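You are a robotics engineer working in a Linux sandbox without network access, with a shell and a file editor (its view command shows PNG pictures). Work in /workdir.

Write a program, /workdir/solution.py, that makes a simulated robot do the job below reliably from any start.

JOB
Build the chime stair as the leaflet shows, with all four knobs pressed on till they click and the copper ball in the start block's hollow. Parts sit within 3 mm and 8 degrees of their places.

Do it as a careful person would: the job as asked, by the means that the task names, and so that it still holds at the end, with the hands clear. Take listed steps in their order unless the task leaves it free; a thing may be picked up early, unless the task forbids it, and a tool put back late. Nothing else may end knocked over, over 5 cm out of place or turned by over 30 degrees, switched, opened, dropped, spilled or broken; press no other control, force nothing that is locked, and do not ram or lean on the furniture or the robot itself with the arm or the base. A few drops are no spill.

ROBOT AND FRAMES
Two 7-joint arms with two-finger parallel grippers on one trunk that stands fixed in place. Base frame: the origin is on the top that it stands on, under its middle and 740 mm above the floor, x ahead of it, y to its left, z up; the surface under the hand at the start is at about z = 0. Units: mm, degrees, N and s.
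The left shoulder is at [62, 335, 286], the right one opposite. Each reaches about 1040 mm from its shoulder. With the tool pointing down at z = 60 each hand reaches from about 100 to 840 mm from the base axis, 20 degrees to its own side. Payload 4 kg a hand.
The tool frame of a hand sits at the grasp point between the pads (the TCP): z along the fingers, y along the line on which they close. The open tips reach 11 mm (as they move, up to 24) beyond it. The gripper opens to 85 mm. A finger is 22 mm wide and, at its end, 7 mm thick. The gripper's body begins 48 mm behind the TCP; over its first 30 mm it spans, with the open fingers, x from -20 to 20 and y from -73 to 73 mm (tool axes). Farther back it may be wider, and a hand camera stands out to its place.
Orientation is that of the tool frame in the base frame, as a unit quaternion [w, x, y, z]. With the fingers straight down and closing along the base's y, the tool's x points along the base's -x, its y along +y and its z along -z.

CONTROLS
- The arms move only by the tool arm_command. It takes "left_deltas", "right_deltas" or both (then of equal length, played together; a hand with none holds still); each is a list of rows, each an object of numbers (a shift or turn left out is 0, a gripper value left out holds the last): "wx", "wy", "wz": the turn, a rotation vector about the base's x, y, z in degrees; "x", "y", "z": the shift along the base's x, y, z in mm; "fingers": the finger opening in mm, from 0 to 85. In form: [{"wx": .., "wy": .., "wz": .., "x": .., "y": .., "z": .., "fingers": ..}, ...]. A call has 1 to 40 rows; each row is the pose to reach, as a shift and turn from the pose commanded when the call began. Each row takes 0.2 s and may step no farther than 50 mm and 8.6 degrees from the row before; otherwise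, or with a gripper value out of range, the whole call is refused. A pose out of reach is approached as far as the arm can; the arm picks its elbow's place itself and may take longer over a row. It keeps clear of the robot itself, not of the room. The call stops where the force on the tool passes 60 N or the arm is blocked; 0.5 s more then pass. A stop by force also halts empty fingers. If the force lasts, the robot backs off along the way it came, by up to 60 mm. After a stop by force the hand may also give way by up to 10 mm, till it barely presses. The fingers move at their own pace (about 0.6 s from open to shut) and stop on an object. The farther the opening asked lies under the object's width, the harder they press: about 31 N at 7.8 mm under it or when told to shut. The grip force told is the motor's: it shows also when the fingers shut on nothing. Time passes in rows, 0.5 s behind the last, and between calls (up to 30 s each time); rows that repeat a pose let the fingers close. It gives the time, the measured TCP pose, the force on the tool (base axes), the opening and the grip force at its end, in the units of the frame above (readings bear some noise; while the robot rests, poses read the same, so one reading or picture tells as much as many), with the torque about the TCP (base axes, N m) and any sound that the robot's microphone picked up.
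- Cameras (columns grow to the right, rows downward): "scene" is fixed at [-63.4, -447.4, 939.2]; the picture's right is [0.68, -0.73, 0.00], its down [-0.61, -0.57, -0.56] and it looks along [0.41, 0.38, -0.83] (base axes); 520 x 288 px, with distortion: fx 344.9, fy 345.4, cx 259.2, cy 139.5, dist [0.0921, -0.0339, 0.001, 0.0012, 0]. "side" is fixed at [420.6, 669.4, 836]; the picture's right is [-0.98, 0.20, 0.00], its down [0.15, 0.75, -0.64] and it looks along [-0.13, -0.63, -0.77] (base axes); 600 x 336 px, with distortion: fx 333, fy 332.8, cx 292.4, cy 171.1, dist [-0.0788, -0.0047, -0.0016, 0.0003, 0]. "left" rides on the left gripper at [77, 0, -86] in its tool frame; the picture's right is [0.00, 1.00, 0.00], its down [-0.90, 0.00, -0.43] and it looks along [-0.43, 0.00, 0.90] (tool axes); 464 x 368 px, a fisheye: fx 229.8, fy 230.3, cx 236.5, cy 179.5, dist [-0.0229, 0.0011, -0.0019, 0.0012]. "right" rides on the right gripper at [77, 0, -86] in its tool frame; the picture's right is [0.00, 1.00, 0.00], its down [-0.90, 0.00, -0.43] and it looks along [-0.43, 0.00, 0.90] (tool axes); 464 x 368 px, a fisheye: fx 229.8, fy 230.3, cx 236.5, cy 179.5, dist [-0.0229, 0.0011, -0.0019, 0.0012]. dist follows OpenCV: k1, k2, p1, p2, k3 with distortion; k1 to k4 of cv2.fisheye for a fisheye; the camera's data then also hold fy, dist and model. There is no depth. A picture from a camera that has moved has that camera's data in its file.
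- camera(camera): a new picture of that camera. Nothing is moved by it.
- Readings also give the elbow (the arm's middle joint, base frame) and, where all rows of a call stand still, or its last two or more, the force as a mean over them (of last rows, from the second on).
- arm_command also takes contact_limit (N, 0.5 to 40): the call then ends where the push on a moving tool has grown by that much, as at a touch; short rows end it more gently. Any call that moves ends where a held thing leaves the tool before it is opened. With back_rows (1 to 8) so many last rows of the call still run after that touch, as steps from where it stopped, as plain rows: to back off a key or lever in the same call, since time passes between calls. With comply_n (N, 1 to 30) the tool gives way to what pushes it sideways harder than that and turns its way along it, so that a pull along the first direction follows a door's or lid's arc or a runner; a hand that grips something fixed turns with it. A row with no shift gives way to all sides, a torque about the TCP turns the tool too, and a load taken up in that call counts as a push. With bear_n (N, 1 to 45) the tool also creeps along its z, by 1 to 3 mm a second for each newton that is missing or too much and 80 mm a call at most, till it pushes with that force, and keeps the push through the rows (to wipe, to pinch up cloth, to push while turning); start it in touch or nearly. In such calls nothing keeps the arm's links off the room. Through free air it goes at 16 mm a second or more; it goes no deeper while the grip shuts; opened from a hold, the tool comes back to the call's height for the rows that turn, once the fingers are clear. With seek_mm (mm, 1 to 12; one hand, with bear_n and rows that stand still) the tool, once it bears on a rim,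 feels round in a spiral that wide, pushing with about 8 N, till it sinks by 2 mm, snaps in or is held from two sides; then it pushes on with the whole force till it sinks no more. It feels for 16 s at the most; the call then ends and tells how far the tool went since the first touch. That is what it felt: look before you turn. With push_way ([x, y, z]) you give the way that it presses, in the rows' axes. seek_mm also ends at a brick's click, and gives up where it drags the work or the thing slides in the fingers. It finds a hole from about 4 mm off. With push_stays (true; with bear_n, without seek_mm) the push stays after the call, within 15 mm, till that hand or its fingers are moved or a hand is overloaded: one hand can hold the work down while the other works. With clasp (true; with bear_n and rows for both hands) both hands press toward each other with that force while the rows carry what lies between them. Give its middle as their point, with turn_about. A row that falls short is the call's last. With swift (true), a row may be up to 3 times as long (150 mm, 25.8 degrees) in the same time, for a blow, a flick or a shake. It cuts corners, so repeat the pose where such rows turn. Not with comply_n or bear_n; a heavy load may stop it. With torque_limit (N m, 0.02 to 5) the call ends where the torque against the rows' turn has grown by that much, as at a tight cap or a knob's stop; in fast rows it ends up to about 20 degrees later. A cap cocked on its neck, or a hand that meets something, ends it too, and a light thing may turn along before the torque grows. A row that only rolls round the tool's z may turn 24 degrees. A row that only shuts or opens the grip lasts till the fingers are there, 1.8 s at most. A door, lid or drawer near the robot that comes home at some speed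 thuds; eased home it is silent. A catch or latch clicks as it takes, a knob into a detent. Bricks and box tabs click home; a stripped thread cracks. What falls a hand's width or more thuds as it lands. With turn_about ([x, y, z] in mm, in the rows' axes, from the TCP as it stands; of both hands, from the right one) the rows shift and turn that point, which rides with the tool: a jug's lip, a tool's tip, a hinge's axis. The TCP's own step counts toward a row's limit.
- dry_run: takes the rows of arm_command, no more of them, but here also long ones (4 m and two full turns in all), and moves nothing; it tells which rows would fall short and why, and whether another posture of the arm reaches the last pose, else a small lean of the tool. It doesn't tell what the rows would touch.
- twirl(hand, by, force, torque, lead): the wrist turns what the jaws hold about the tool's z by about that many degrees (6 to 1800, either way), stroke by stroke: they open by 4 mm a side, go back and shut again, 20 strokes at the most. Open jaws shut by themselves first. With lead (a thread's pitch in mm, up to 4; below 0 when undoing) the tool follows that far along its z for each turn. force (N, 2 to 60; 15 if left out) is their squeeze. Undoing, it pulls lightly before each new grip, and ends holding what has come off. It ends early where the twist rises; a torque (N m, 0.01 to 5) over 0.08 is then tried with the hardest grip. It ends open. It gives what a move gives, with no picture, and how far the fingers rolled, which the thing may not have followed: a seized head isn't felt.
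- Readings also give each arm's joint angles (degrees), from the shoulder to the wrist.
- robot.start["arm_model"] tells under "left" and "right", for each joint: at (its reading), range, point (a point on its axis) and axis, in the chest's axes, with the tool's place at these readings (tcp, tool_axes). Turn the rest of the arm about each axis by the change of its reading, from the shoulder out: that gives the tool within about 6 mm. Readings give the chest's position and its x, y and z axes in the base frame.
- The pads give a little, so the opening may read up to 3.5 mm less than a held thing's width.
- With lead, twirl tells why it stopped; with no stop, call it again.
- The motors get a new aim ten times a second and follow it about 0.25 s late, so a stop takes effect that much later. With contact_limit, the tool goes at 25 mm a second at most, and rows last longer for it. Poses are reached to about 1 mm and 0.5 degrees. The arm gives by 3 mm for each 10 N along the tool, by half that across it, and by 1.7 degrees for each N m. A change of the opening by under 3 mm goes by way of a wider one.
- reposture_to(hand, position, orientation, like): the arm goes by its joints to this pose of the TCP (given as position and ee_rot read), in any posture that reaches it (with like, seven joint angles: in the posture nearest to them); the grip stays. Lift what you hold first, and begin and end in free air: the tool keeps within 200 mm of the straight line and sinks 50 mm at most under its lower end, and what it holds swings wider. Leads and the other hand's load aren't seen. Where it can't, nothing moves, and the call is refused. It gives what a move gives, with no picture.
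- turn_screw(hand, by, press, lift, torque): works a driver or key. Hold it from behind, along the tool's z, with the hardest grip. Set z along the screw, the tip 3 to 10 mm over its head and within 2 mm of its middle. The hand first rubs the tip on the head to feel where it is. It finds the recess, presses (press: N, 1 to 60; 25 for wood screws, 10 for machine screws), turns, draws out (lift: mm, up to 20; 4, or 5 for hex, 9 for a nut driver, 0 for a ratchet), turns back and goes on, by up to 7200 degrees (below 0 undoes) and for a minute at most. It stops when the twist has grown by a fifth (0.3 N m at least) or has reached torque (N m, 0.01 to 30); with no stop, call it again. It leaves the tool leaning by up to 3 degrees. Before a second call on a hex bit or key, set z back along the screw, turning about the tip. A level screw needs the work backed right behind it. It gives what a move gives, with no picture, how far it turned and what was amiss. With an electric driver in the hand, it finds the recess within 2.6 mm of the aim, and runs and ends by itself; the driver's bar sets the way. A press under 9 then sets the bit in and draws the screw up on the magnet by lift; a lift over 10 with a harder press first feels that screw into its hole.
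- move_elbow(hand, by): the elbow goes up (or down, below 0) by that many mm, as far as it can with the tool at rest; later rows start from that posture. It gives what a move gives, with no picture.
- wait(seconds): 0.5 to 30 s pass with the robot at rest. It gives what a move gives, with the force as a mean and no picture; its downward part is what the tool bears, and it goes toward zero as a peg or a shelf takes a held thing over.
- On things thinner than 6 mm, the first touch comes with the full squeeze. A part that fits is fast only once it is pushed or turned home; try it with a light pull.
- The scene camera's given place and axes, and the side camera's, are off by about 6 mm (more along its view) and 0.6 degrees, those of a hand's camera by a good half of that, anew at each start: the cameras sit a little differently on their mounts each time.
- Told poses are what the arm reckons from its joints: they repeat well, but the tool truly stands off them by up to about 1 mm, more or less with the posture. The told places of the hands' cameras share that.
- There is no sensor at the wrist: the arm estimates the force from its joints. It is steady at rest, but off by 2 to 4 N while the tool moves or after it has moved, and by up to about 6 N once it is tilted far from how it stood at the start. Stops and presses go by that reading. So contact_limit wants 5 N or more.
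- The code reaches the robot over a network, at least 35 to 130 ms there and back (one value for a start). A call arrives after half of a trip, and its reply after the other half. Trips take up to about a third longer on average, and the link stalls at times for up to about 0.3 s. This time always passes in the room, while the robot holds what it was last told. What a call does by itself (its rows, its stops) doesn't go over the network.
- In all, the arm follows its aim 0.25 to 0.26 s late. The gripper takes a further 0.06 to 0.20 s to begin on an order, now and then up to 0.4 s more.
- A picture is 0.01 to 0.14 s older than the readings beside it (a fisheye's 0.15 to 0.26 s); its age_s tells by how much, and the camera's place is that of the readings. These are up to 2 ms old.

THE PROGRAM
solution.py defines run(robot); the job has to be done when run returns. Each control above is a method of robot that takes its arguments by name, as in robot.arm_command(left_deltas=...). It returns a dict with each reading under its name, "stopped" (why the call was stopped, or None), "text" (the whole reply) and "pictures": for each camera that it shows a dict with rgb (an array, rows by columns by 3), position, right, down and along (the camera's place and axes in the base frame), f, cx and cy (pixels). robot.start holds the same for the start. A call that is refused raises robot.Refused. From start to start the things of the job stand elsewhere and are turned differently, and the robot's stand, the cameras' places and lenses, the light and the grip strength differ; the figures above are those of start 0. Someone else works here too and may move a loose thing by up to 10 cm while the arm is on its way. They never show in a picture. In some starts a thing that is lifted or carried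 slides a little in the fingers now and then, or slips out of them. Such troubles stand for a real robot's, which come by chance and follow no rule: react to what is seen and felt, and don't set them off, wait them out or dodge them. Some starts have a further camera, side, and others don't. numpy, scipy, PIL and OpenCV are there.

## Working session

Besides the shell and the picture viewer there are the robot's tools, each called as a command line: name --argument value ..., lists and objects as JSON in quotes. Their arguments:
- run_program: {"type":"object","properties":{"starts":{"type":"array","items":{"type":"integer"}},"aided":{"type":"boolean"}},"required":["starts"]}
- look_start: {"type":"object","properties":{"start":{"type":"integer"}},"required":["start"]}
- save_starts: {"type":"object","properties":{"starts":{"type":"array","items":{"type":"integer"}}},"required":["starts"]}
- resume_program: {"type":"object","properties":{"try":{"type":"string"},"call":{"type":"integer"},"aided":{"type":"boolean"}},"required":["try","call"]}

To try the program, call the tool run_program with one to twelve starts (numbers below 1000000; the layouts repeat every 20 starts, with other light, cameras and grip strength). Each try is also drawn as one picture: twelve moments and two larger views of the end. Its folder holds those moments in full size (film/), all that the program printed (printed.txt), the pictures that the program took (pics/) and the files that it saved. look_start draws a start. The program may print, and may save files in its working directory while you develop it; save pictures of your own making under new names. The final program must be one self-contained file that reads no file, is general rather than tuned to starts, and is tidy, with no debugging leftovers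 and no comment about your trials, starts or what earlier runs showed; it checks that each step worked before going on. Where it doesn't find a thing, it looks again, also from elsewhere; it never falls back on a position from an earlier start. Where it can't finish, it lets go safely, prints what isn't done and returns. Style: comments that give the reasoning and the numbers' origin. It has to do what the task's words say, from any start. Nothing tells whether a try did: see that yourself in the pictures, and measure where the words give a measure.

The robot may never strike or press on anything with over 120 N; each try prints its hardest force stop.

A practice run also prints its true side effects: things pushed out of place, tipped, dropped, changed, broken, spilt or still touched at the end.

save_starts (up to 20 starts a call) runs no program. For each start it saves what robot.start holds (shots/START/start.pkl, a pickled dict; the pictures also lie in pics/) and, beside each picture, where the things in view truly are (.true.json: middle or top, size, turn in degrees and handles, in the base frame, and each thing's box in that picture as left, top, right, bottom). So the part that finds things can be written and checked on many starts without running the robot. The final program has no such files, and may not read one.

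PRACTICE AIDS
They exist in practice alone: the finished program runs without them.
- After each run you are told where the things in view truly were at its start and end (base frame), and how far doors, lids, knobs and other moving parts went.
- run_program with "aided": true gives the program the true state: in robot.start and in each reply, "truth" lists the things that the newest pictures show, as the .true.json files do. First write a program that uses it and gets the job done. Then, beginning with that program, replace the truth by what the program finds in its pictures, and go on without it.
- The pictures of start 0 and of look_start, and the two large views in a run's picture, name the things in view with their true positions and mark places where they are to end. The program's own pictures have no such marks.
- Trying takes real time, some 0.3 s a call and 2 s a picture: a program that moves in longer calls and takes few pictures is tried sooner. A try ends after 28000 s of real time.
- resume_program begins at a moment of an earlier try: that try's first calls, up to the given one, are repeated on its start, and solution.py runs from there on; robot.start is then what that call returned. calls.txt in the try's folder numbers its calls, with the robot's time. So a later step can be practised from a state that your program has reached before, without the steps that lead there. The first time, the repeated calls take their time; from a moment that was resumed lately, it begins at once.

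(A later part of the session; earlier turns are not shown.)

```bash
cd /workdir; wc -l src/* dev/*.py; cat src/a_frames.py src/b_shapes.py
```

```text
   75 src/a_frames.py
  359 src/b_shapes.py
  207 src/c_vision.py
  104 src/d_arm.py
  144 src/e_parts.py
  103 src/f_scene.py
  414 src/g_job.py
   58 src/y_dev.py
   11 dev/build.py
   15 dev/edgefit.py
  107 dev/fit0.py
   16 dev/kin0.py
   78 dev/lib0.py
   19 dev/m_base.py
   61 dev/m_parts.py
   55 dev/t.py
   13 dev/t1.py
   28 dev/t_detect.py
   33 dev/t_plan.py
   13 dev/truths.py
   20 dev/util.py
 1933 total
"""Build the chime stair with two arms and their hand cameras.

Every part is an edge model. It is found by sweeping that model over the pictures and
measured by fitting it to their edges. Just above its seat, the held part and the work are
measured in one picture, so that the errors of arm and camera cancel; force does the rest.

Lengths are in mm, angles in degrees, forces in N. Poses are 4 x 4 matrices. The parts'
sizes were measured by fitting these same models to close pictures from many sides.
"""
import collections
import functools
import itertools
import math

import cv2
import numpy as np
from numpy.linalg import inv, norm
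from scipy.spatial.transform import Rotation


# ---------------------------------------------------------------- poses

X, Y, Z = np.eye(3)


def placed(position, rotation):
    T = np.eye(4)
    T[:3, :3], T[:3, 3] = rotation.as_matrix(), position
    return T


def pose(x=0.0, y=0.0, z=0.0, wx=0.0, wy=0.0, wz=0.0):
    """The pose with this shift and this rotation vector."""
    return placed((x, y, z), Rotation.from_rotvec([wx, wy, wz], degrees=True))


def numbers(T):
    """The inverse of pose()."""
    return np.r_[T[:3, 3], Rotation.from_matrix(T[:3, :3]).as_rotvec(degrees=True)]


def apply(T, points):
    return np.asarray(points, float) @ T[:3, :3].T + T[:3, 3]


def raised(T, height):
    return pose(z=height) @ T


def heading(T):
    """The direction of a pose's x axis, seen from above."""
    return math.degrees(math.atan2(T[1, 0], T[0, 0]))


def levelled(T, z):
    return pose(T[0, 3], T[1, 3], z, wz=heading(T))


def apart(A, B):
    """The level distance between two poses."""
    return norm(A[:2, 3] - B[:2, 3])


def wrap(angle):
    return (angle + 180) % 360 - 180


def unit(v):
    return v / (norm(v, axis=-1, keepdims=True) + 1e-12)


def spoke(angle):
    return np.array([math.cos(math.radians(angle)), math.sin(math.radians(angle)), 0.0])


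# ---------------------------------------------------------------- shapes

# An edge lies between a face and its neighbour. An OUTLINE shows only while the neighbour is
# turned away from the camera, a CREASE only while it is not, and a RIM in both cases.
OUTLINE, RIM, CREASE = -1, 0, 1

# Tints: the mix of red, green and blue in which a face stands out from what is beside it.
LIGHT = (0.33, 0.33, 0.33)
DARK = (-0.33, -0.33, -0.33)
PLANK = (1.0, 0.0, -0.3)
WOOD = (0.8, 0.0, -0.8)
GREEN = (-0.5, 1.0, -0.5)
COPPER = (1.0, -0.2, -0.8)
TABLE = (-2.0, 0.0, 2.0)


class Shape:
    """Points on a thing's edges, for the cameras, and boxes that fill it, for hiding and
    for collisions. The origin is under its middle. It looks the same after `period` degrees."""

    def __init__(self, period=360, convex=False):
        self.period = period
        self.convex = convex                # if so, it can't hide an edge that faces the camera
        self.edges = np.zeros((0, 13))      # point, face's normal, neighbour's normal, tint, kind
        self.solids = []                    # (pose, half sizes)

    def dot(self, point, face, neighbour, tint, kind):
        self.edges = np.vstack([self.edges, np.r_[point, face, neighbour, tint, kind]])

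    def line(self, a, b, face, neighbour, tint, kind, spacing=3.0):
        a, b = np.asarray(a, float), np.asarray(b, float)
        count = max(1, round(norm(b - a) / spacing) - 1)
        for k in range(1, count + 1):
            self.dot(a + (b - a) * k / (count + 1), face, neighbour, tint, kind)

    def rectangle(self, T, a, b, tint, kind, hollow=False, inset=0.0, spacing=3.0):
        """The edge of a face 2a by 2b in the xy plane of T, or of a hollow in that plane."""
        for out, along, far, half in ((X, Y, a, b), (Y, X, b, a)):
            for s in (-1, 1):
                ends = apply(T, [s * far * out + e * (half - inset) * along for e in (-1, 1)])
                outward = T[:3, :3] @ out * (-s if hollow else s)
                self.line(*ends, T[:3, 2], outward, tint, kind, spacing)

    def ring(self, centre, radius, tint, kind, hollow=False, count=16):
        for out in map(spoke, np.arange(count) * 360 / count):
            self.dot(centre + radius * out, Z, -out if hollow else out, tint, kind)

    def solid(self, xs, ys, zs, T=np.eye(4)):
        spans = np.array([xs, ys, zs], float)
        self.solids.append((T @ pose(*spans.mean(1)), np.ptp(spans, axis=1) / 2))

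    def brick(self, a, b, height, tint, creases=None):
        """A box 2a by 2b that stands on the origin."""
        self.rectangle(pose(z=height), a, b, tint, OUTLINE)
        if creases:
            self.rectangle(pose(z=height), a, b, creases, CREASE)
        for angle, far, half in ((0, a, b), (90, b, a), (180, a, b), (270, b, a)):
            side = pose(wz=angle) @ pose(far, 0, height / 2, wy=90)
            self.rectangle(side, height / 2, half, tint, OUTLINE)

    def drum(self, x, y, radius, bottom, top, tint=None, lid=True, foot=False):
        """An upright cylinder: as a prism of 24 sides for its edges, and of 8 for its solid."""
        if radius < 4:
            self.solid((x - radius, x + radius), (y - radius, y + radius), (bottom, top))
        else:
            a, b = radius * 0.92, radius * 0.38
            for angle in (0, 45, 90, 135):
                self.solid((-a, a), (-b, b), (bottom, top), pose(x, y, wz=angle))
        if tint is None:
            return
        for angle in range(0, 360, 15):
            out = spoke(angle)
            low, high = (np.array([x, y, z]) + radius * out for z in (bottom, top))
            for s in (-7.5, 7.5):
                self.line(low, high, spoke(angle + s), spoke(angle - s), tint, OUTLINE, 2.5)
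            if foot:
                self.dot(low, out, -Z, tint, OUTLINE)
        if lid:
            self.ring((x, y, top), radius, tint, OUTLINE, count=24 if radius > 4 else 12)

    def add(self, other, T):
        """Make another shape, at T, a piece of this one."""
        edges = other.edges.copy()
        edges[:, :3] = apply(T, edges[:, :3])
        for k in (3, 6):
            edges[:, k:k + 3] = edges[:, k:k + 3] @ T[:3, :3].T
        self.edges = np.vstack([self.edges, edges])
        self.solids += [(T @ S, half) for S, half in other.solids]

    def facing(self, eye):
        """The edge points that are turned so as to show from `eye`."""
        sight = eye - self.edges[:, :3]
        face = (sight * self.edges[:, 3:6]).sum(1)
        neighbour = (sight * self.edges[:, 6:9]).sum(1)
        return self.edges[(face > 0) & (neighbour * self.edges[:, 12] >= 0)]

    def skin(self):
        """Points all over the solids, close together on the small ones."""
        points = []
        for T, half in self.solids:
            spacing = np.clip(half.min(), 4, 12)
            axes = [np.linspace(-h, h, 2 + int(2 * h / spacing)) for h in half]
            grid = np.stack(np.meshgrid(*axes), -1).reshape(-1, 3)
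            points.append(apply(T, grid[(np.abs(grid) > half - 1e-6).any(1)]))
        return np.vstack(points)


class Sphere(Shape):
    def __init__(self, radius, tint):
        super().__init__(period=0, convex=True)
        self.radius = radius
        self.ring((0, 0, radius), radius, tint, RIM, count=24)
        self.drum(0, 0, radius, 0, 2 * radius)

    def facing(self, eye):
        """A ball's outline is the ring that lies across the line of sight."""
        sight = unit(eye - self.radius * Z)
        across = unit(np.cross(sight, [0.6, 0.8, 0.0]))
        edges = self.edges.copy()
        edges[:, 6:9] = self.edges[:, 6:8] @ np.array([across, np.cross(sight, across)])
        edges[:, 3:6] = sight
        edges[:, :3] = self.radius * (Z + edges[:, 6:9])
        return edges


BASE_TOP = 22.0
SEAT = 16.0             # height of the floors of grooves and pockets
TRAY_FLOOR, TRAY_RIM = 4.0, 10.5
STEP = 27.0             # length of a stringer's step; each is 8 lower than the last
WASHER = 2.0            # a bar rests on washers this high
GROOVES = [pose(0, s * 35.3, SEAT, wz=-s * 4.88) for s in (-1, 1)]
BAR_LENGTHS = (150.0, 141.6, 133.6, 122.5, 115.7, 106.1)
BAR_COLOURS = {'red': (1.0, -0.5, -0.5), 'orange': (0.8, 0.0, -0.8), 'yellow': (0.5, 0.5, -1.0),
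               'green': (-0.8, 0.8, 0.0), 'blue': (-0.8, 0.0, 0.8), 'purple': (0.2, -0.9, 0.7)}
EYES = (np.array([-98.0, 0, 57]), np.array([98.0, 0, 0]))       # undersides of a fence's eyes
EYE_HEIGHT = 14.0


def step_top(k):
    return 64.0 - 8 * k


def base_shape():
    """x runs from START to END; the grooves draw together towards END."""
    shape = Shape()
    top = pose(z=BASE_TOP)
    shape.rectangle(top, 134.5, 74.5, PLANK, RIM, inset=6, spacing=5)
    for groove in GROOVES:
        shape.rectangle(raised(groove, BASE_TOP - SEAT), 81.5, 6.35, PLANK, RIM, hollow=True)
    shape.rectangle(top @ pose(-106), 22.4, 25.45, PLANK, RIM, hollow=True)
    shape.rectangle(top @ pose(106), 21.4, 25.45, PLANK, RIM, hollow=True)
    shape.solid((-135, 135), (-75, 75), (0, BASE_TOP))
    return shape


def stringer_shape():
    """x runs from the high end to the low one."""
    shape = Shape()
    for k in range(6):
        top, a, b = step_top(k), (k - 3) * STEP, (k - 2) * STEP
        pin = (k - 2.5) * 27.1
        shape.solid((a, b), (-6, 6), (0, top))
        shape.drum(pin, 0, 1.7, top, top + 12)
        shape.ring((pin, 0, top + WASHER), 5.0, DARK, OUTLINE, count=12)
        shape.ring((pin, 0, top), 5.0, DARK, CREASE, count=12)
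        for side in (-Y, Y):
            shape.line((a, 0, top) + 6 * side, (b, 0, top) + 6 * side, Z, side, WOOD, OUTLINE)
            shape.line((a, 0, top) + 6 * side, (b, 0, top) + 6 * side, Z, side, PLANK, CREASE)
            shape.line((a, 0, 0) + 6 * side, (b, 0, 0) + 6 * side, side, -Z, WOOD, OUTLINE, 7)
        shape.line((b, -6, top), (b, 6, top), Z, X, PLANK, CREASE, 2)
    for end, top in ((-X, step_top(0)), (X, step_top(5))):
        foot = 81 * end
        shape.line(foot - 6 * Y, foot + 6 * Y, end, -Z, WOOD, OUTLINE, 2)
        shape.line(foot + (0, -6, top), foot + (0, 6, top), Z, end, WOOD, OUTLINE, 2)
        for side in (-Y, Y):
            for faces in ((end, side), (side, end)):
                shape.line(foot + 6 * side, foot + 6 * side + top * Z, *faces, WOOD, OUTLINE)
    shape.line((-81, -6, step_top(0)), (-81, 6, step_top(0)), Z, -X, PLANK, CREASE, 2)
    return shape


def bar_shape(k, tint):
    """The bar for step k; it is long along y, and its holes match the pins on that step."""
    shape = Shape(period=180)
    half = BAR_LENGTHS[k] / 2
    shape.brick(11, half, 5, tint)
    shape.solid((-11, 11), (-half, half), (0, 5))
    for s in (-1, 1):
        shape.ring((0, s * (35.35 - (k - 2.5) * 2.305), 5), 2.55, DARK, RIM, count=12)
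    return shape


def add_posts(shape, x, foot, collar):
    """Two posts that stand 22.5 mm over their collars."""
    for y in (-16, 16):
        shape.drum(x, y, 7, foot, collar)
        shape.ring((x, y, collar), 7, LIGHT, RIM)
        shape.drum(x, y, 3, collar, collar + 21.5, LIGHT, lid=False)
        shape.ring((x, y, collar + 22), 2.8, LIGHT, OUTLINE, count=12)


def block_shape():
    shape = Shape()
    shape.brick(22, 25, 78, LIGHT, creases=LIGHT)
    shape.solid((-22, 22), (-25, 25), (0, 78))
    shape.ring((-12, 0, 78), 6.6, LIGHT, RIM, hollow=True)
    add_posts(shape, 8, 78, 84)
    return shape


def box_shape():
    shape = Shape()
    shape.brick(21, 25, 25, LIGHT, creases=LIGHT)
    shape.rectangle(pose(z=25), 18, 22, LIGHT, RIM, hollow=True)
    for s in (-1, 1):
        shape.solid((s * 18, s * 21), (-25, 25), (0, 25))
        shape.solid((-21, 21), (s * 22, s * 25), (0, 25))
    shape.solid((-21, 21), (-25, 25), (0, 3))
    add_posts(shape, -8, 3, 27)
    return shape


def fence_shape():
    """Two eyes and, between them, a rail 8 by 8 that falls by 0.29 for each mm."""
    shape = Shape()
    for x, y, z in EYES:
        shape.drum(x, y, 7, z, z + EYE_HEIGHT, GREEN, foot=True)
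        shape.ring((x, y, z + EYE_HEIGHT), 3.4, GREEN, RIM, hollow=True, count=12)
    slope = pose(0, 0, 36, wy=math.degrees(math.atan(0.29)))
    shape.solid((-95, 95), (-4, 4), (-3.9, 3.9), slope)
    up = slope[:3, 2]
    for side in (-Y, Y):
        for level, faces in ((3.9, (up, side)), (-3.9, (side, -up))):
            ends = apply(slope, [(x, 0, level) + 4 * side for x in (-92, 92)])
            shape.line(*ends, *faces, GREEN, OUTLINE, 4)
    return shape


def fence_stand_shape():
    """The two pegs on which a fence waits; its origin is the fence's."""
    shape = Shape()
    for x, y, z in EYES:
        shape.drum(x, y, 7, -6, z - 2)
        shape.drum(x, y, 1.5, z, z + 10)
    return shape


def knob_shape():
    shape = Shape(period=0, convex=True)
    shape.drum(0, 0, 7.5, 0, 13, DARK, foot=True)
    return shape


def leaflet_shape():
    """An A3 sheet on a wedge that leans it back by 30 degrees; the origin is its foot."""
    shape = Shape()
    sheet = pose(wy=-60) @ pose(148.5)
    shape.rectangle(sheet, 148.5, 210, LIGHT, RIM, spacing=10)
    shape.edges = shape.edges[shape.edges[:, 2] < 200]
    shape.solid((-148.5, 148.5), (-210, 210), (-120, 0), sheet)
    shape.solid((90, 200), (-210, 210), (0, 150))
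    return shape


def corner_shape():
    """The table's far right corner, where two walls meet it."""
    shape = Shape()
    shape.line((-550, 0, 0), (0, 0, 0), Z, -Y, TABLE, RIM, 12)
    shape.line((0, 0, 0), (0, 400, 0), Z, X, TABLE, RIM, 12)
    shape.solid((0, 300), (-300, 1500), (0, 1500))
    shape.solid((-1000, 300), (-300, 0), (0, 1500))
    return shape


def tray_shape(a, b, tint):
    """A tray 2a by 2b: a floor and a thin rim."""
    shape = Shape(period=180)
    shape.rectangle(pose(z=TRAY_RIM), a, b, tint, OUTLINE, inset=6, spacing=8)
    shape.solid((-a, a), (-b, b), (0, TRAY_FLOOR))
    for angle, far, half in ((0, a, b), (90, b, a), (180, a, b), (270, b, a)):
        side = pose(wz=angle)
        foot = apply(side, [(far, 6 - half, 0), (far, half - 6, 0)])
        shape.line(*foot, side[:3, 0], -Z, tint, OUTLINE, 8)
        shape.solid((far - 3, far), (-half, half), (0, TRAY_RIM), side)
    return shape


def mounts_shape():
    """The table, the robot's trunk with its pole, and the columns of the two arms."""
    shape = Shape()
    shape.solid((-200, 1200), (-1200, 1200), (-100, 0))
    shape.drum(0, 0, 54, 0, 140)
    shape.drum(-10, 0, 35, 0, 900)
    for y in (-330, 330):
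        shape.drum(60, y, 54, 0, 340)
    return shape


def tip_reach(gap):
    """How far the finger tips stand beyond the TCP: they swing on links 57 mm long."""
    return math.sqrt(57.15 ** 2 - (gap / 2 - 5.2) ** 2) - 32.8


@functools.lru_cache(maxsize=None)
def hand_shape(gap):
    """Gripper, camera and wrist, in the tool's frame."""
    shape = Shape()
    tip, pad = tip_reach(gap), gap / 2
    for s in (-1, 1):
        shape.solid((-11, 11), (s * pad, s * (pad + 7)), (tip - 6, tip))
        shape.solid((-11, 11), (s * pad, s * (pad + 13.5)), (tip - 40, tip - 6))
        shape.solid((-16, 16), (s * (pad + 3), s * (pad + 27)), (tip - 62, tip - 36))
        shape.solid((-20, 20), (s * (pad / 2 + 4), s * (pad / 2 + 50)), (-60, tip - 58))
    shape.solid((-20, 20), (-73, 73), (-85, -55))
    shape.solid((-56, 98), (-22, 22), (-122, -84))
    shape.solid((-48, 80), (-48, 48), (-172, -138))
    shape.drum(0, 0, 46, -365, -80)
    return shape


class Solids:
    """The solids of several (shape, pose) pairs, ready for tests with many points."""

    def __init__(self, placed):
        solids = [(T @ S, half) for shape, T in placed for S, half in shape.solids]
        self.centre = np.array([T[:3, 3] for T, _ in solids]).reshape(-1, 3)
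        self.axes = np.array([T[:3, :3] for T, _ in solids]).reshape(-1, 3, 3)
        self.half = np.array([half for _, half in solids]).reshape(-1, 3)

    def near(self, low, high):
        """Those that may reach into the box between two corners."""
        extent = np.einsum('kij,kj->ki', np.abs(self.axes), self.half)
        some = ((self.centre + extent > low) & (self.centre - extent < high)).all(1)
        return self.centre[some, None], self.axes[some], self.half[some, None]

    def clearance(self, points, enough):
        """The least distance from the points to a solid (below 0: inside), up to `enough`."""
        least = enough
        for centre, axes, half in zip(*self.near(points.min(0) - enough, points.max(0) + enough)):
            out = np.abs((points - centre) @ axes) - half
            worst = out.max(1)
            close = worst < least
            if close.any():
                outside = norm(np.maximum(out[close], 0), axis=1)
                least = min(least, (outside + np.minimum(worst[close], 0)).min())
        return least

    def hide(self, points, eye, margin):
        """Which points are hidden from `eye` by a solid that is grown by `margin`."""
        ends = np.vstack([points, eye])
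        centre, axes, half = self.near(ends.min(0) - 2, ends.max(0) + 2)
        start = (points - centre) @ axes
        way = (eye - centre) @ axes - start + 1e-9
        a, b = (-half - margin - start) / way, (half + margin - start) / way
        enter, leave = np.minimum(a, b).max(2), np.maximum(a, b).min(2)
        return ((enter < leave) & (leave > 0) & (enter < 1)).any(0)
```

```bash
kill -- -$(cat /tmp/bash_jobs.1000/522f467361f0/pid); cd /workdir; cat src/c_vision.py src/d_arm.py src/e_parts.py
```

```text
# ---------------------------------------------------------------- vision

CAMERA = pose(77, 0, -86, wy=-25.5) @ pose(wz=90)       # a hand camera, in its tool's frame


class Guess:
    """A pose to be fitted, and how far it may be off along and about the axes of `pivot`,
    a frame that rides with it."""

    def __init__(self, T, spread, pivot=np.eye(4)):
        self.pivot = pivot
        self.frame = self.prior = T @ pivot
        self.spread = np.array(spread, float)

    @property
    def T(self):
        return self.frame @ inv(self.pivot)

    def strayed(self):
        return numbers(inv(self.prior) @ self.frame)


class View:
    """A picture of a hand's fisheye camera."""

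    def __init__(self, picture, tcp, mount, gap):
        self.focal = np.array([picture['f'], picture['fy']])
        self.middle = np.array([picture['cx'], picture['cy']])
        self.distortion = np.array(picture['dist'], float)
        # The camera's axes are told more finely than the tool's; the place is the tool's.
        axes = np.array([picture['right'], picture['down'], picture['along']]).T
        self.tool = placed(tcp, Rotation.from_matrix(axes @ CAMERA[:3, :3].T))
        self.mount = mount                  # how the camera truly sits, against its told place
        self.error = Guess(np.eye(4), [0.4] * 3 + [0.08] * 3)       # the arm's own error here
        rgb = np.asarray(picture['rgb'], np.float32)
        self.light = rgb * rgb / 255        # blurred edges are even-sided only in linear light
        self.log = np.log(rgb + 8)          # steps in this don't depend on lamp or colour cast
        self.free = self.free_area(gap)

    @property
    def T(self):
        return self.tool @ CAMERA @ self.error.T @ self.mount.T

    @property
    def eye(self):
        return self.T[:3, 3]

    def project(self, points):
        q = apply(inv(self.T), points)
        r = np.hypot(q[..., 0], q[..., 1]) + 1e-9
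        angle = np.arctan2(r, q[..., 2])
        bent = angle * np.polyval(np.r_[self.distortion[::-1], 1], angle * angle)
        return q[..., :2] * (bent / r)[..., None] * self.focal + self.middle

    def free_area(self, gap):
        """The pixels inside the lens's circle that don't show the hand itself."""
        free = np.zeros(self.log.shape[:2], np.uint8)
        cv2.circle(free, tuple(int(v) for v in self.middle), int(1.05 * self.focal[0]), 1, -1)
        free[:3] = free[-3:] = free[:, :3] = free[:, -3:] = 0
        corners = np.array(list(itertools.product((-1, 0, 1), repeat=3)))
        for T, half in hand_shape(round(gap)).solids[:9]:
            pixels = self.project(apply(self.tool @ T, corners * half))
            cv2.fillConvexPoly(free, cv2.convexHull(pixels.round().astype(np.int32)), 0)
        return cv2.erode(free, np.ones((7, 7), np.uint8))

    def sample(self, image, pixels, mode=cv2.INTER_LINEAR):
        return cv2.remap(image, pixels.astype(np.float32), None, mode)

    def shows(self, points):
        pixels = self.project(np.reshape(points, (-1, 1, 3)))
        return self.sample(self.free, pixels, cv2.INTER_NEAREST)[:, 0] > 0

    def find_edges(self, shape, T, others, reach):
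        """Look across each visible edge of a shape, within `reach` pixels, for the step in its
        tint. Gives the points, the edges' normals in the picture, the offsets in pixels, and
        weights from 0 (no step) to 1 (a step of about a fifth of the brightness)."""
        edges = shape.facing(apply(inv(T), self.eye))
        points = apply(T, edges[:, :3])
        face, out = edges[:, 3:6] @ T[:3, :3].T, edges[:, 6:9] @ T[:3, :3].T
        pixels = self.project(points)
        along = self.project(points + unit(np.cross(face, out))) - pixels
        seen = self.shows(points) & (norm(along, axis=1) > 0.2)
        seen[seen] = ~others.hide(points[seen], self.eye, np.array([1.2, 1.2, -1.0]))
        if not shape.convex:
            seen[seen] = ~Solids([(shape, T)]).hide(points[seen], self.eye, -0.5)
        if not seen.any():
            return np.zeros((0, 3)), np.zeros((0, 2)), np.zeros(0), np.zeros(0)
        edges, points, pixels, along = edges[seen], points[seen], pixels[seen], unit(along[seen])
        normal = along[:, ::-1] * [-1, 1]
        normal *= np.sign(((self.project(points + out[seen]) - pixels) * normal).sum(1))[:, None]

        at = np.arange(-reach - 2, reach + 2.01, 0.5)
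        across = pixels[:, None] + at[:, None] * normal[:, None]
        colour = sum(self.sample(self.light, across + k * along[:, None]) for k in (-1.2, 0, 1.2))
        value = (colour * edges[:, None, 9:12]).sum(2)
        fall = value[:, :-4] + value[:, 1:-3] - value[:, 3:-1] - value[:, 4:]
        at = at[2:-2]
        peak = (fall[:, 1:-1] >= fall[:, :-2]) & (fall[:, 1:-1] > fall[:, 2:])
        liking = np.where(peak, fall[:, 1:-1] * np.exp(-(at[1:-1] / reach) ** 2), 0)
        rows, best = np.arange(len(points)), liking.argmax(1) + 1
        before, top, after = (fall[rows, best + k] for k in (-1, 0, 1))
        offset = at[best] + 0.25 * (before - after) / np.minimum(before - 2 * top + after, -1e-6)
        contrast = top / (colour[rows, best + 2].mean(1) + 10)
        weight = np.clip(contrast / 0.25 - 0.15, 0, 1) * (liking.max(1) > 0)
        return points, normal, np.where(weight > 0, offset, 0), weight

    def sweep(self, shape, centre, radius, z, yaws=None, keep=4):
        """Slide and turn a shape's level edges over the plane at height z, within a square
        round `centre`. Gives the poses that match best."""
        edges = shape.edges[(np.abs(shape.edges[:, 5]) > 0.4) | (shape.edges[:, 8] < -0.9)]
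        edges = edges[::1 + len(edges) // 260]
        size = norm(edges[:, :2], axis=1).max()
        cell = float(np.clip(size / 20, 1.5, 4))
        cells, rim = 2 * int(radius / cell) + 1, int(size / cell) + 2
        ticks = (np.arange(cells + 2 * rim) - rim - cells // 2) * cell
        gx, gy = np.meshgrid(centre[0] + ticks, centre[1] + ticks)
        # An edge at the foot of a side shows on the camera's side, like a crease at its top.
        foot = edges[:, 8] < -0.9
        normals = np.where(foot[:, None], edges[:, 3:5], edges[:, 6:8])
        kinds = np.where(foot, CREASE, edges[:, 12])
        slopes, answers = {}, {}

        def answer(level, tint, kind, sector):
            """Real part: the step in this direction. Imaginary part: whether it is in view."""
            if (level, tint) not in slopes:
                pixels = self.project(np.dstack([gx, gy, np.full_like(gx, z + level)]))
                image = self.sample(self.log @ np.float32(tint), pixels)
                slopes[level, tint] = (np.gradient(cv2.GaussianBlur(image, (0, 0), 0.8)),
                                       self.sample(self.free, pixels, cv2.INTER_NEAREST) > 0)
            if (level, tint, kind, sector) not in answers:
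                (dy, dx), free = slopes[level, tint]
                nx, ny, _ = spoke(sector * 22.5)
                free = free & (kind * (nx * (self.eye[0] - gx) + ny * (self.eye[1] - gy)) >= 0)
                step = np.tanh(-(nx * dx + ny * dy) / 0.08)
                answers[level, tint, kind, sector] = (free * (step + 1j)).astype(np.complex64)
            return answers[level, tint, kind, sector]

        if yaws is None:
            yaws = np.arange(0, max(shape.period, 1), min(10, 80 * cell / size))
        keys = [(4 * round(e[2] / 4), tuple(e[9:12]), kind) for e, kind in zip(edges, kinds)]
        best, best_yaw = np.full((cells, cells), -1.0), np.zeros((cells, cells))
        for yaw in yaws:
            places = (apply(pose(wz=yaw), edges[:, :3]) / cell).round().astype(int) + rim
            sectors = np.round((np.degrees(np.arctan2(*normals.T[::-1])) + yaw) / 22.5) % 16
            total = np.zeros((cells, cells), np.complex64)
            for (i, j, _), key, sector in zip(places, keys, sectors):
                total += answer(*key, sector)[j:j + cells, i:i + cells]
            score = total.real / (total.imag + 0.2 * len(edges))
            best_yaw[score > best] = yaw
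            best = np.maximum(best, score)
        found = []
        for _ in range(keep):
            j, i = np.unravel_index(best.argmax(), best.shape)
            if best[j, i] > 0.15:
                found.append(pose(gx[0, i + rim], gy[j + rim, 0], z, wz=best_yaw[j, i]))
            cv2.circle(best, (int(i), int(j)), int(min(size + 3, 20) / cell), -1, -1)
        return found


def fit(views, things, others=(), reaches=(5, 3, 2, 1.5), calibrate=False):
    """Move the guesses in `things`, a list of (shape, Guess), until their edges lie on those
    in the views: robust Gauss-Newton, with a search that narrows from round to round.
    `others` are (shape, pose) pairs that may stand in the way. With `calibrate`, the camera's
    mount and the arm's error in each view are fitted too.
    Gives for each thing the share of its visible edge points that were met; a thing of which
    little is in view gets a low share."""
    guesses = [guess for _, guess in things]
    if calibrate:
        guesses += [view.error for view in views] + list({view.mount for view in views})
    column = {guess: 6 * k for k, guess in enumerate(guesses)}
    stiffness = np.concatenate([guess.spread for guess in guesses]) ** -2.0
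    for reach in reaches:
        slopes, offsets, weights, owners = [], [], [], []
        for k, (shape, guess) in enumerate(things):
            rest = Solids([*others, *((s, g.T) for s, g in things if g is not guess)])
            for view in views:
                points, normal, offset, weight = view.find_edges(shape, guess.T, rest, reach)
                pixels = view.project(points)
                pull = np.stack([((view.project(points + 0.1 * axis) - pixels) * normal).sum(1)
                                 for axis in (X, Y, Z)], 1) / 0.1
                slope = np.zeros((len(points), len(stiffness)))
                for link, T, sign in ((guess, guess.frame, 1), (view.error, view.T, -1),
                                      (view.mount, view.T, -1)):
                    if link in column:
                        lever = np.radians(np.cross(points - T[:3, 3], pull))
                        slope[:, column[link]:column[link] + 6] = sign * np.hstack(
                            [pull @ T[:3, :3], lever @ T[:3, :3]])
                slopes.append(slope)
                offsets.append(offset)
                weights.append(weight)
                owners.append(np.full(len(points), k))
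        J, offset, weight, owner = map(np.concatenate, (slopes, offsets, weights, owners))
        strayed = np.concatenate([guess.strayed() for guess in guesses])
        step, miss = np.zeros(len(stiffness)), offset * 0
        for _ in range(8):
            # Neighbouring points share their errors, so each counts as good to 0.7 pixels only.
            trust = weight / (1 + (miss / max(0.4, reach / 5)) ** 2) / 0.7 ** 2
            step = np.linalg.solve(J.T @ (J * trust[:, None]) + np.diag(stiffness),
                                   J.T @ (trust * offset) - stiffness * strayed)
            miss = offset - J @ step
        for guess in guesses:
            guess.frame = guess.frame @ pose(*step[column[guess]:column[guess] + 6])
    met = np.minimum(2 * weight, 1) * (np.abs(miss) < 0.8)
    return [met[owner == k].sum() / ((owner == k).sum() + min(len(shape.edges) / 20, 15))
            for k, (shape, _) in enumerate(things)]


# ---------------------------------------------------------------- arms

class Trouble(Exception):
    """A step didn't go as planned."""


# From the robot's arm model: the links from shoulder to elbow, to wrist, to TCP.
UPPER_ARM, FOREARM, HAND = 421.0, 314.5, 310.0


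def downward(x, y, z, facing):
    """The tool pointing down, with its camera on the side that `facing` tells."""
    return pose(x, y, z, wz=facing) @ pose(wx=180)


class Arm:
    def __init__(self, robot, side):
        self.robot, self.side = robot, side
        self.sign = 1 if side == 'left' else -1
        self.shoulder = np.array([60.0, 330 * self.sign, 286])
        self.mount = Guess(np.eye(4), [4] * 3 + [0.5] * 3)
        self.read(robot.start)

    def read(self, reply):
        w, x, y, z = reply[self.side + '_ee_rot']
        self.T = placed(reply[self.side + '_position'], Rotation.from_quat([x, y, z, w]))
        self.gap = reply[self.side + '_finger_gap']
        self.force = np.array(reply[self.side + '_contact_force'])
        log(self, reply)  #DBG
        return reply

    def posture(self, T):
        """The joint angles for a pose with the elbow straight up, where it is clear of the
        walls and the work; None if that needs a joint within a few degrees of its end."""
        wrist = T[:3, 3] - HAND * T[:3, 2] - self.shoulder
        cosine = (wrist @ wrist - UPPER_ARM ** 2 - FOREARM ** 2) / (2 * UPPER_ARM * FOREARM)
        if not -0.79 < cosine < 0.9:
            return None
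        elbow = math.acos(cosine)
        lift = (math.atan2(math.hypot(*wrist[:2]), wrist[2])
                - math.atan2(FOREARM * math.sin(elbow), UPPER_ARM + FOREARM * cosine))
        swing, lift, elbow = np.degrees([math.atan2(wrist[1], wrist[0]), lift, elbow])
        R = (pose(wz=swing) @ pose(wy=lift + elbow))[:3, :3].T @ T[:3, :3]
        twist, bend, roll = np.degrees([math.atan2(R[1, 2], R[0, 2]), math.acos(R[2, 2]),
                                        math.atan2(R[2, 1], -R[2, 0])])
        s = self.sign
        joints = np.array([-s * swing, lift, 0, elbow, s * twist, bend, wrap(s * roll + 180)])
        if abs(swing) > 130 or abs(twist) > 110 or not 12 < bend < 112 or abs(joints[6]) > 166:
            return None
        return joints

    def tool_at(self, joints):
        """The inverse of posture()."""
        swing, lift, _, elbow, twist, bend, roll = joints
        s = self.sign
        return (pose(*self.shoulder, wz=-s * swing) @ pose(wy=lift) @ pose(z=UPPER_ARM, wy=elbow)
                @ pose(z=FOREARM, wz=s * twist) @ pose(wy=bend) @ pose(z=HAND, wz=s * roll - 180))

    def command(self, rows, fingers=None, **options):
        keys = ('x', 'y', 'z', 'wx', 'wy', 'wz')
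        grip = {} if fingers is None else {'fingers': float(fingers)}
        options[self.side + '_deltas'] = [dict(zip(keys, map(float, row)), **grip) for row in rows]
        note('cmd', len(rows), np.round(rows[-1], 2), fingers, {k: v for k, v in options.items() if 'deltas' not in k})  #DBG
        return self.read(self.robot.arm_command(**options))

    def glide(self, shift, turn=(0, 0, 0), step=40.0, **options):
        """A straight move in rows of at most `step` mm. Tells why it stopped early, if it did."""
        count = min(39, max(1, math.ceil(norm(shift) / step), math.ceil(norm(turn) / 8)))
        rows = [np.r_[shift, turn] * min(k / count, 1) for k in range(1, count + 2)]
        return self.command(rows, **options)['stopped']

    def move(self, goal, **options):
        turn = Rotation.from_matrix(goal[:3, :3] @ self.T[:3, :3].T).as_rotvec(degrees=True)
        return self.glide(goal[:3, 3] - self.T[:3, 3], turn, **options)

    def trim(self, position, within=0.2):
        """Friction in the joints leaves the tool up to half a mm off; nudge it until it isn't."""
        for _ in range(4):
            miss = position - self.T[:3, 3]
            if norm(miss[:2]) < within and abs(miss[2]) < 0.8:
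                return
            self.glide(0.8 * miss)

    def swing(self, goal):
        """Go by the joints. Unlike long rows, this doesn't let the elbow wander off."""
        x, y, z, w = Rotation.from_matrix(goal[:3, :3]).as_quat().tolist()
        note('swing', numbers(goal)[:3].round(), round(heading(goal)), self.posture(goal).round())  #DBG
        return self.read(self.robot.reposture_to(
            hand=self.side, position=goal[:3, 3].tolist(), orientation=[w, x, y, z],
            like=self.posture(goal).tolist()))['stopped']

    def fingers(self, gap):
        self.command(np.zeros((2, 6)), fingers=gap)

    def look(self):
        """The arm creeps on for a moment after a move, and a picture is a quarter second old."""
        self.read(self.robot.wait(seconds=0.5))
        picture = self.robot.camera(camera=self.side)['pictures'][self.side]
        view = View(picture, self.T[:3, 3], self.mount, self.gap)
        keep(view, self, picture)  #DBG
        self.T = view.tool
        return view


# ---------------------------------------------------------------- parts

# A way to hold a part: the tool's pose in the part's frame, the part's width between the pads,
# and what it costs against the best way. `tag` is the same for grips that differ only by a
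# turn that leaves the part looking the same.
Grip = collections.namedtuple('Grip', 'T width cost tag')

OPEN_BY = 13            # the fingers pass a part this much wider than it is
LEANS = (0, -15, 15, -25, 25, -35, 35, -45, 45)     # about the line on which the fingers close
SQUEEZE = 8             # asking for this much less than the width gives the full 31 N


def make_grip(point, facing, width, depth, aside=0.0, lean=0.0):
    """The pads meet `point` of the part, `depth` from their tips and `aside` of their middle."""
    return downward(*point, facing) @ pose(wy=lean) @ pose(aside, 0, depth - tip_reach(width))


class Part:
    """`T` is where it lies (None: not known); `seat` its pose on the base once it is built in.
    `lead` is how far it slides home after it first meets its seat."""

    waits_at = None         # the height of its fixture; None for what lies about
    rise = 24               # the last look before the grip is taken from this much higher
    press = 15              # N with which it is pushed home

    def __init__(self, name, shape, lead, goal=None):
        self.name, self.shape, self.lead, self.goal = name, shape, lead, goal
        self.T = self.seat = None
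        self.last_seen = np.array([350.0, 0.0])

    def target(self):
        """Its place, in the base's frame."""
        return self.goal

    def grips(self, facings, lean=0):
        raise NotImplementedError


class Stringer(Part):
    waits_at, rise = TRAY_FLOOR, 42

    def __init__(self, groove):
        super().__init__('stringer', stringer_shape(), BASE_TOP - SEAT, groove)

    def grips(self, facings, lean=0):
        """Over its centre of mass; the camera sees more of it from the low end."""
        return [Grip(make_grip((-13.5, 0, 38), facing, 12, 14, lean=lean), 12, facing / 90, facing)
                for facing in (0, 180)]


class Bar(Part):
    waits_at = 13.0

    def __init__(self, colour, stringers):
        self.step, self.stringers = list(BAR_COLOURS).index(colour), stringers
        super().__init__(colour + ' bar', bar_shape(self.step, BAR_COLOURS[colour]), 12 - WASHER)

    def target(self):
        pin = ((self.step - 2.5) * 27.1, 0, step_top(self.step) + WASHER)
        right, left = sorted((apply(s.seat, pin) for s in self.stringers), key=lambda p: p[1])
        return pose(*(left + right) / 2, wz=math.degrees(math.atan2(*(left - right)[1::-1])) - 90)

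    def grips(self, facings, lean=0):
        """The tips stop at its underside: the next lower bar is only 3 mm under that."""
        return [Grip(make_grip((0, 0, 2.5), facing, 22, 2.5, lean=lean), 22, 0, 0)
                for facing in (90, -90)]


class EndPiece(Part):
    """The start block or the end box. Each has two posts for the fences."""

    def __init__(self, name, shape, x, length, height, post):
        super().__init__(name, shape, BASE_TOP - SEAT, pose(x, 0, SEAT))
        self.length, self.height, self.post = length, height, post
        self.rise = 22 + height / 4

    def collar(self, side):
        """The foot of one of its posts, in the base's frame."""
        return apply(self.seat, (self.post[0], 16 * side, self.post[1]))

    def grips(self, facings, lean=0):
        """In place there is no room for a finger between it and the bars, so a grip along its
        length (tag None) serves only for moving it."""
        point = (0, 0, self.height - min(self.height / 4, 14))
        depth = min(self.height / 2.5, 16)
        return [Grip(make_grip(point, facing, width, depth, lean=lean), width, 0, tag)
                for facing, width, tag in ((0, 50, 0), (180, 50, 180),
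                                           (90, self.length, None), (270, self.length, None))]


class Fence(Part):
    waits_at = 10.0

    def __init__(self, side, block, box):
        super().__init__('fence', fence_shape(), 22.5)
        self.side, self.block, self.box = side, block, box

    def target(self):
        high, low = self.block.collar(self.side), self.box.collar(self.side)
        yaw = math.degrees(math.atan2(*(low - high)[1::-1]))
        return pose(*((high + low) / 2)[:2], low[2], wz=yaw)

    def grips(self, facings, lean=0):
        """Over the middle of a bar, so that the tips clear the next higher one, and off the
        rail's middle towards the camera, so that this sees an eye from above."""
        return [Grip(make_grip((x, 0, 36 - 0.29 * x), facing, 8, 6, lean=lean), 8, 0, facing)
                for x, facing in ((13.5, 0), (-13.5, 180))]


class Round(Part):
    """A part that can be taken from any side."""

    def grips(self, facings, lean=0):
        """Off-centre and shallow grips are for when it lies against something."""
        return [Grip(make_grip((0, 0, self.waist), facing, self.width, depth, aside, lean),
                     self.width, abs(aside) / 3 + 2 * k, (depth, aside))
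                for facing in facings for k, depth in enumerate(self.depths)
                for aside in (0, -4, 4, -7, 7)]


class Ball(Round):
    width, waist, depths = 13, 6.5, (3.5,)
    press = 0

    def __init__(self, block):
        super().__init__('ball', Sphere(6.5, COPPER), 3)
        self.block = block

    def target(self):
        return self.block.seat @ pose(-12, 0, 75)


class Knob(Round):
    width, waist, depths = 15, 9.0, (5.0, 1.0)
    press = 30

    def __init__(self, piece, side):
        super().__init__('knob', knob_shape(), 22.5 - EYE_HEIGHT)
        self.piece, self.side = piece, side

    def target(self):
        return pose(*self.piece.collar(self.side) + EYE_HEIGHT * Z)
```

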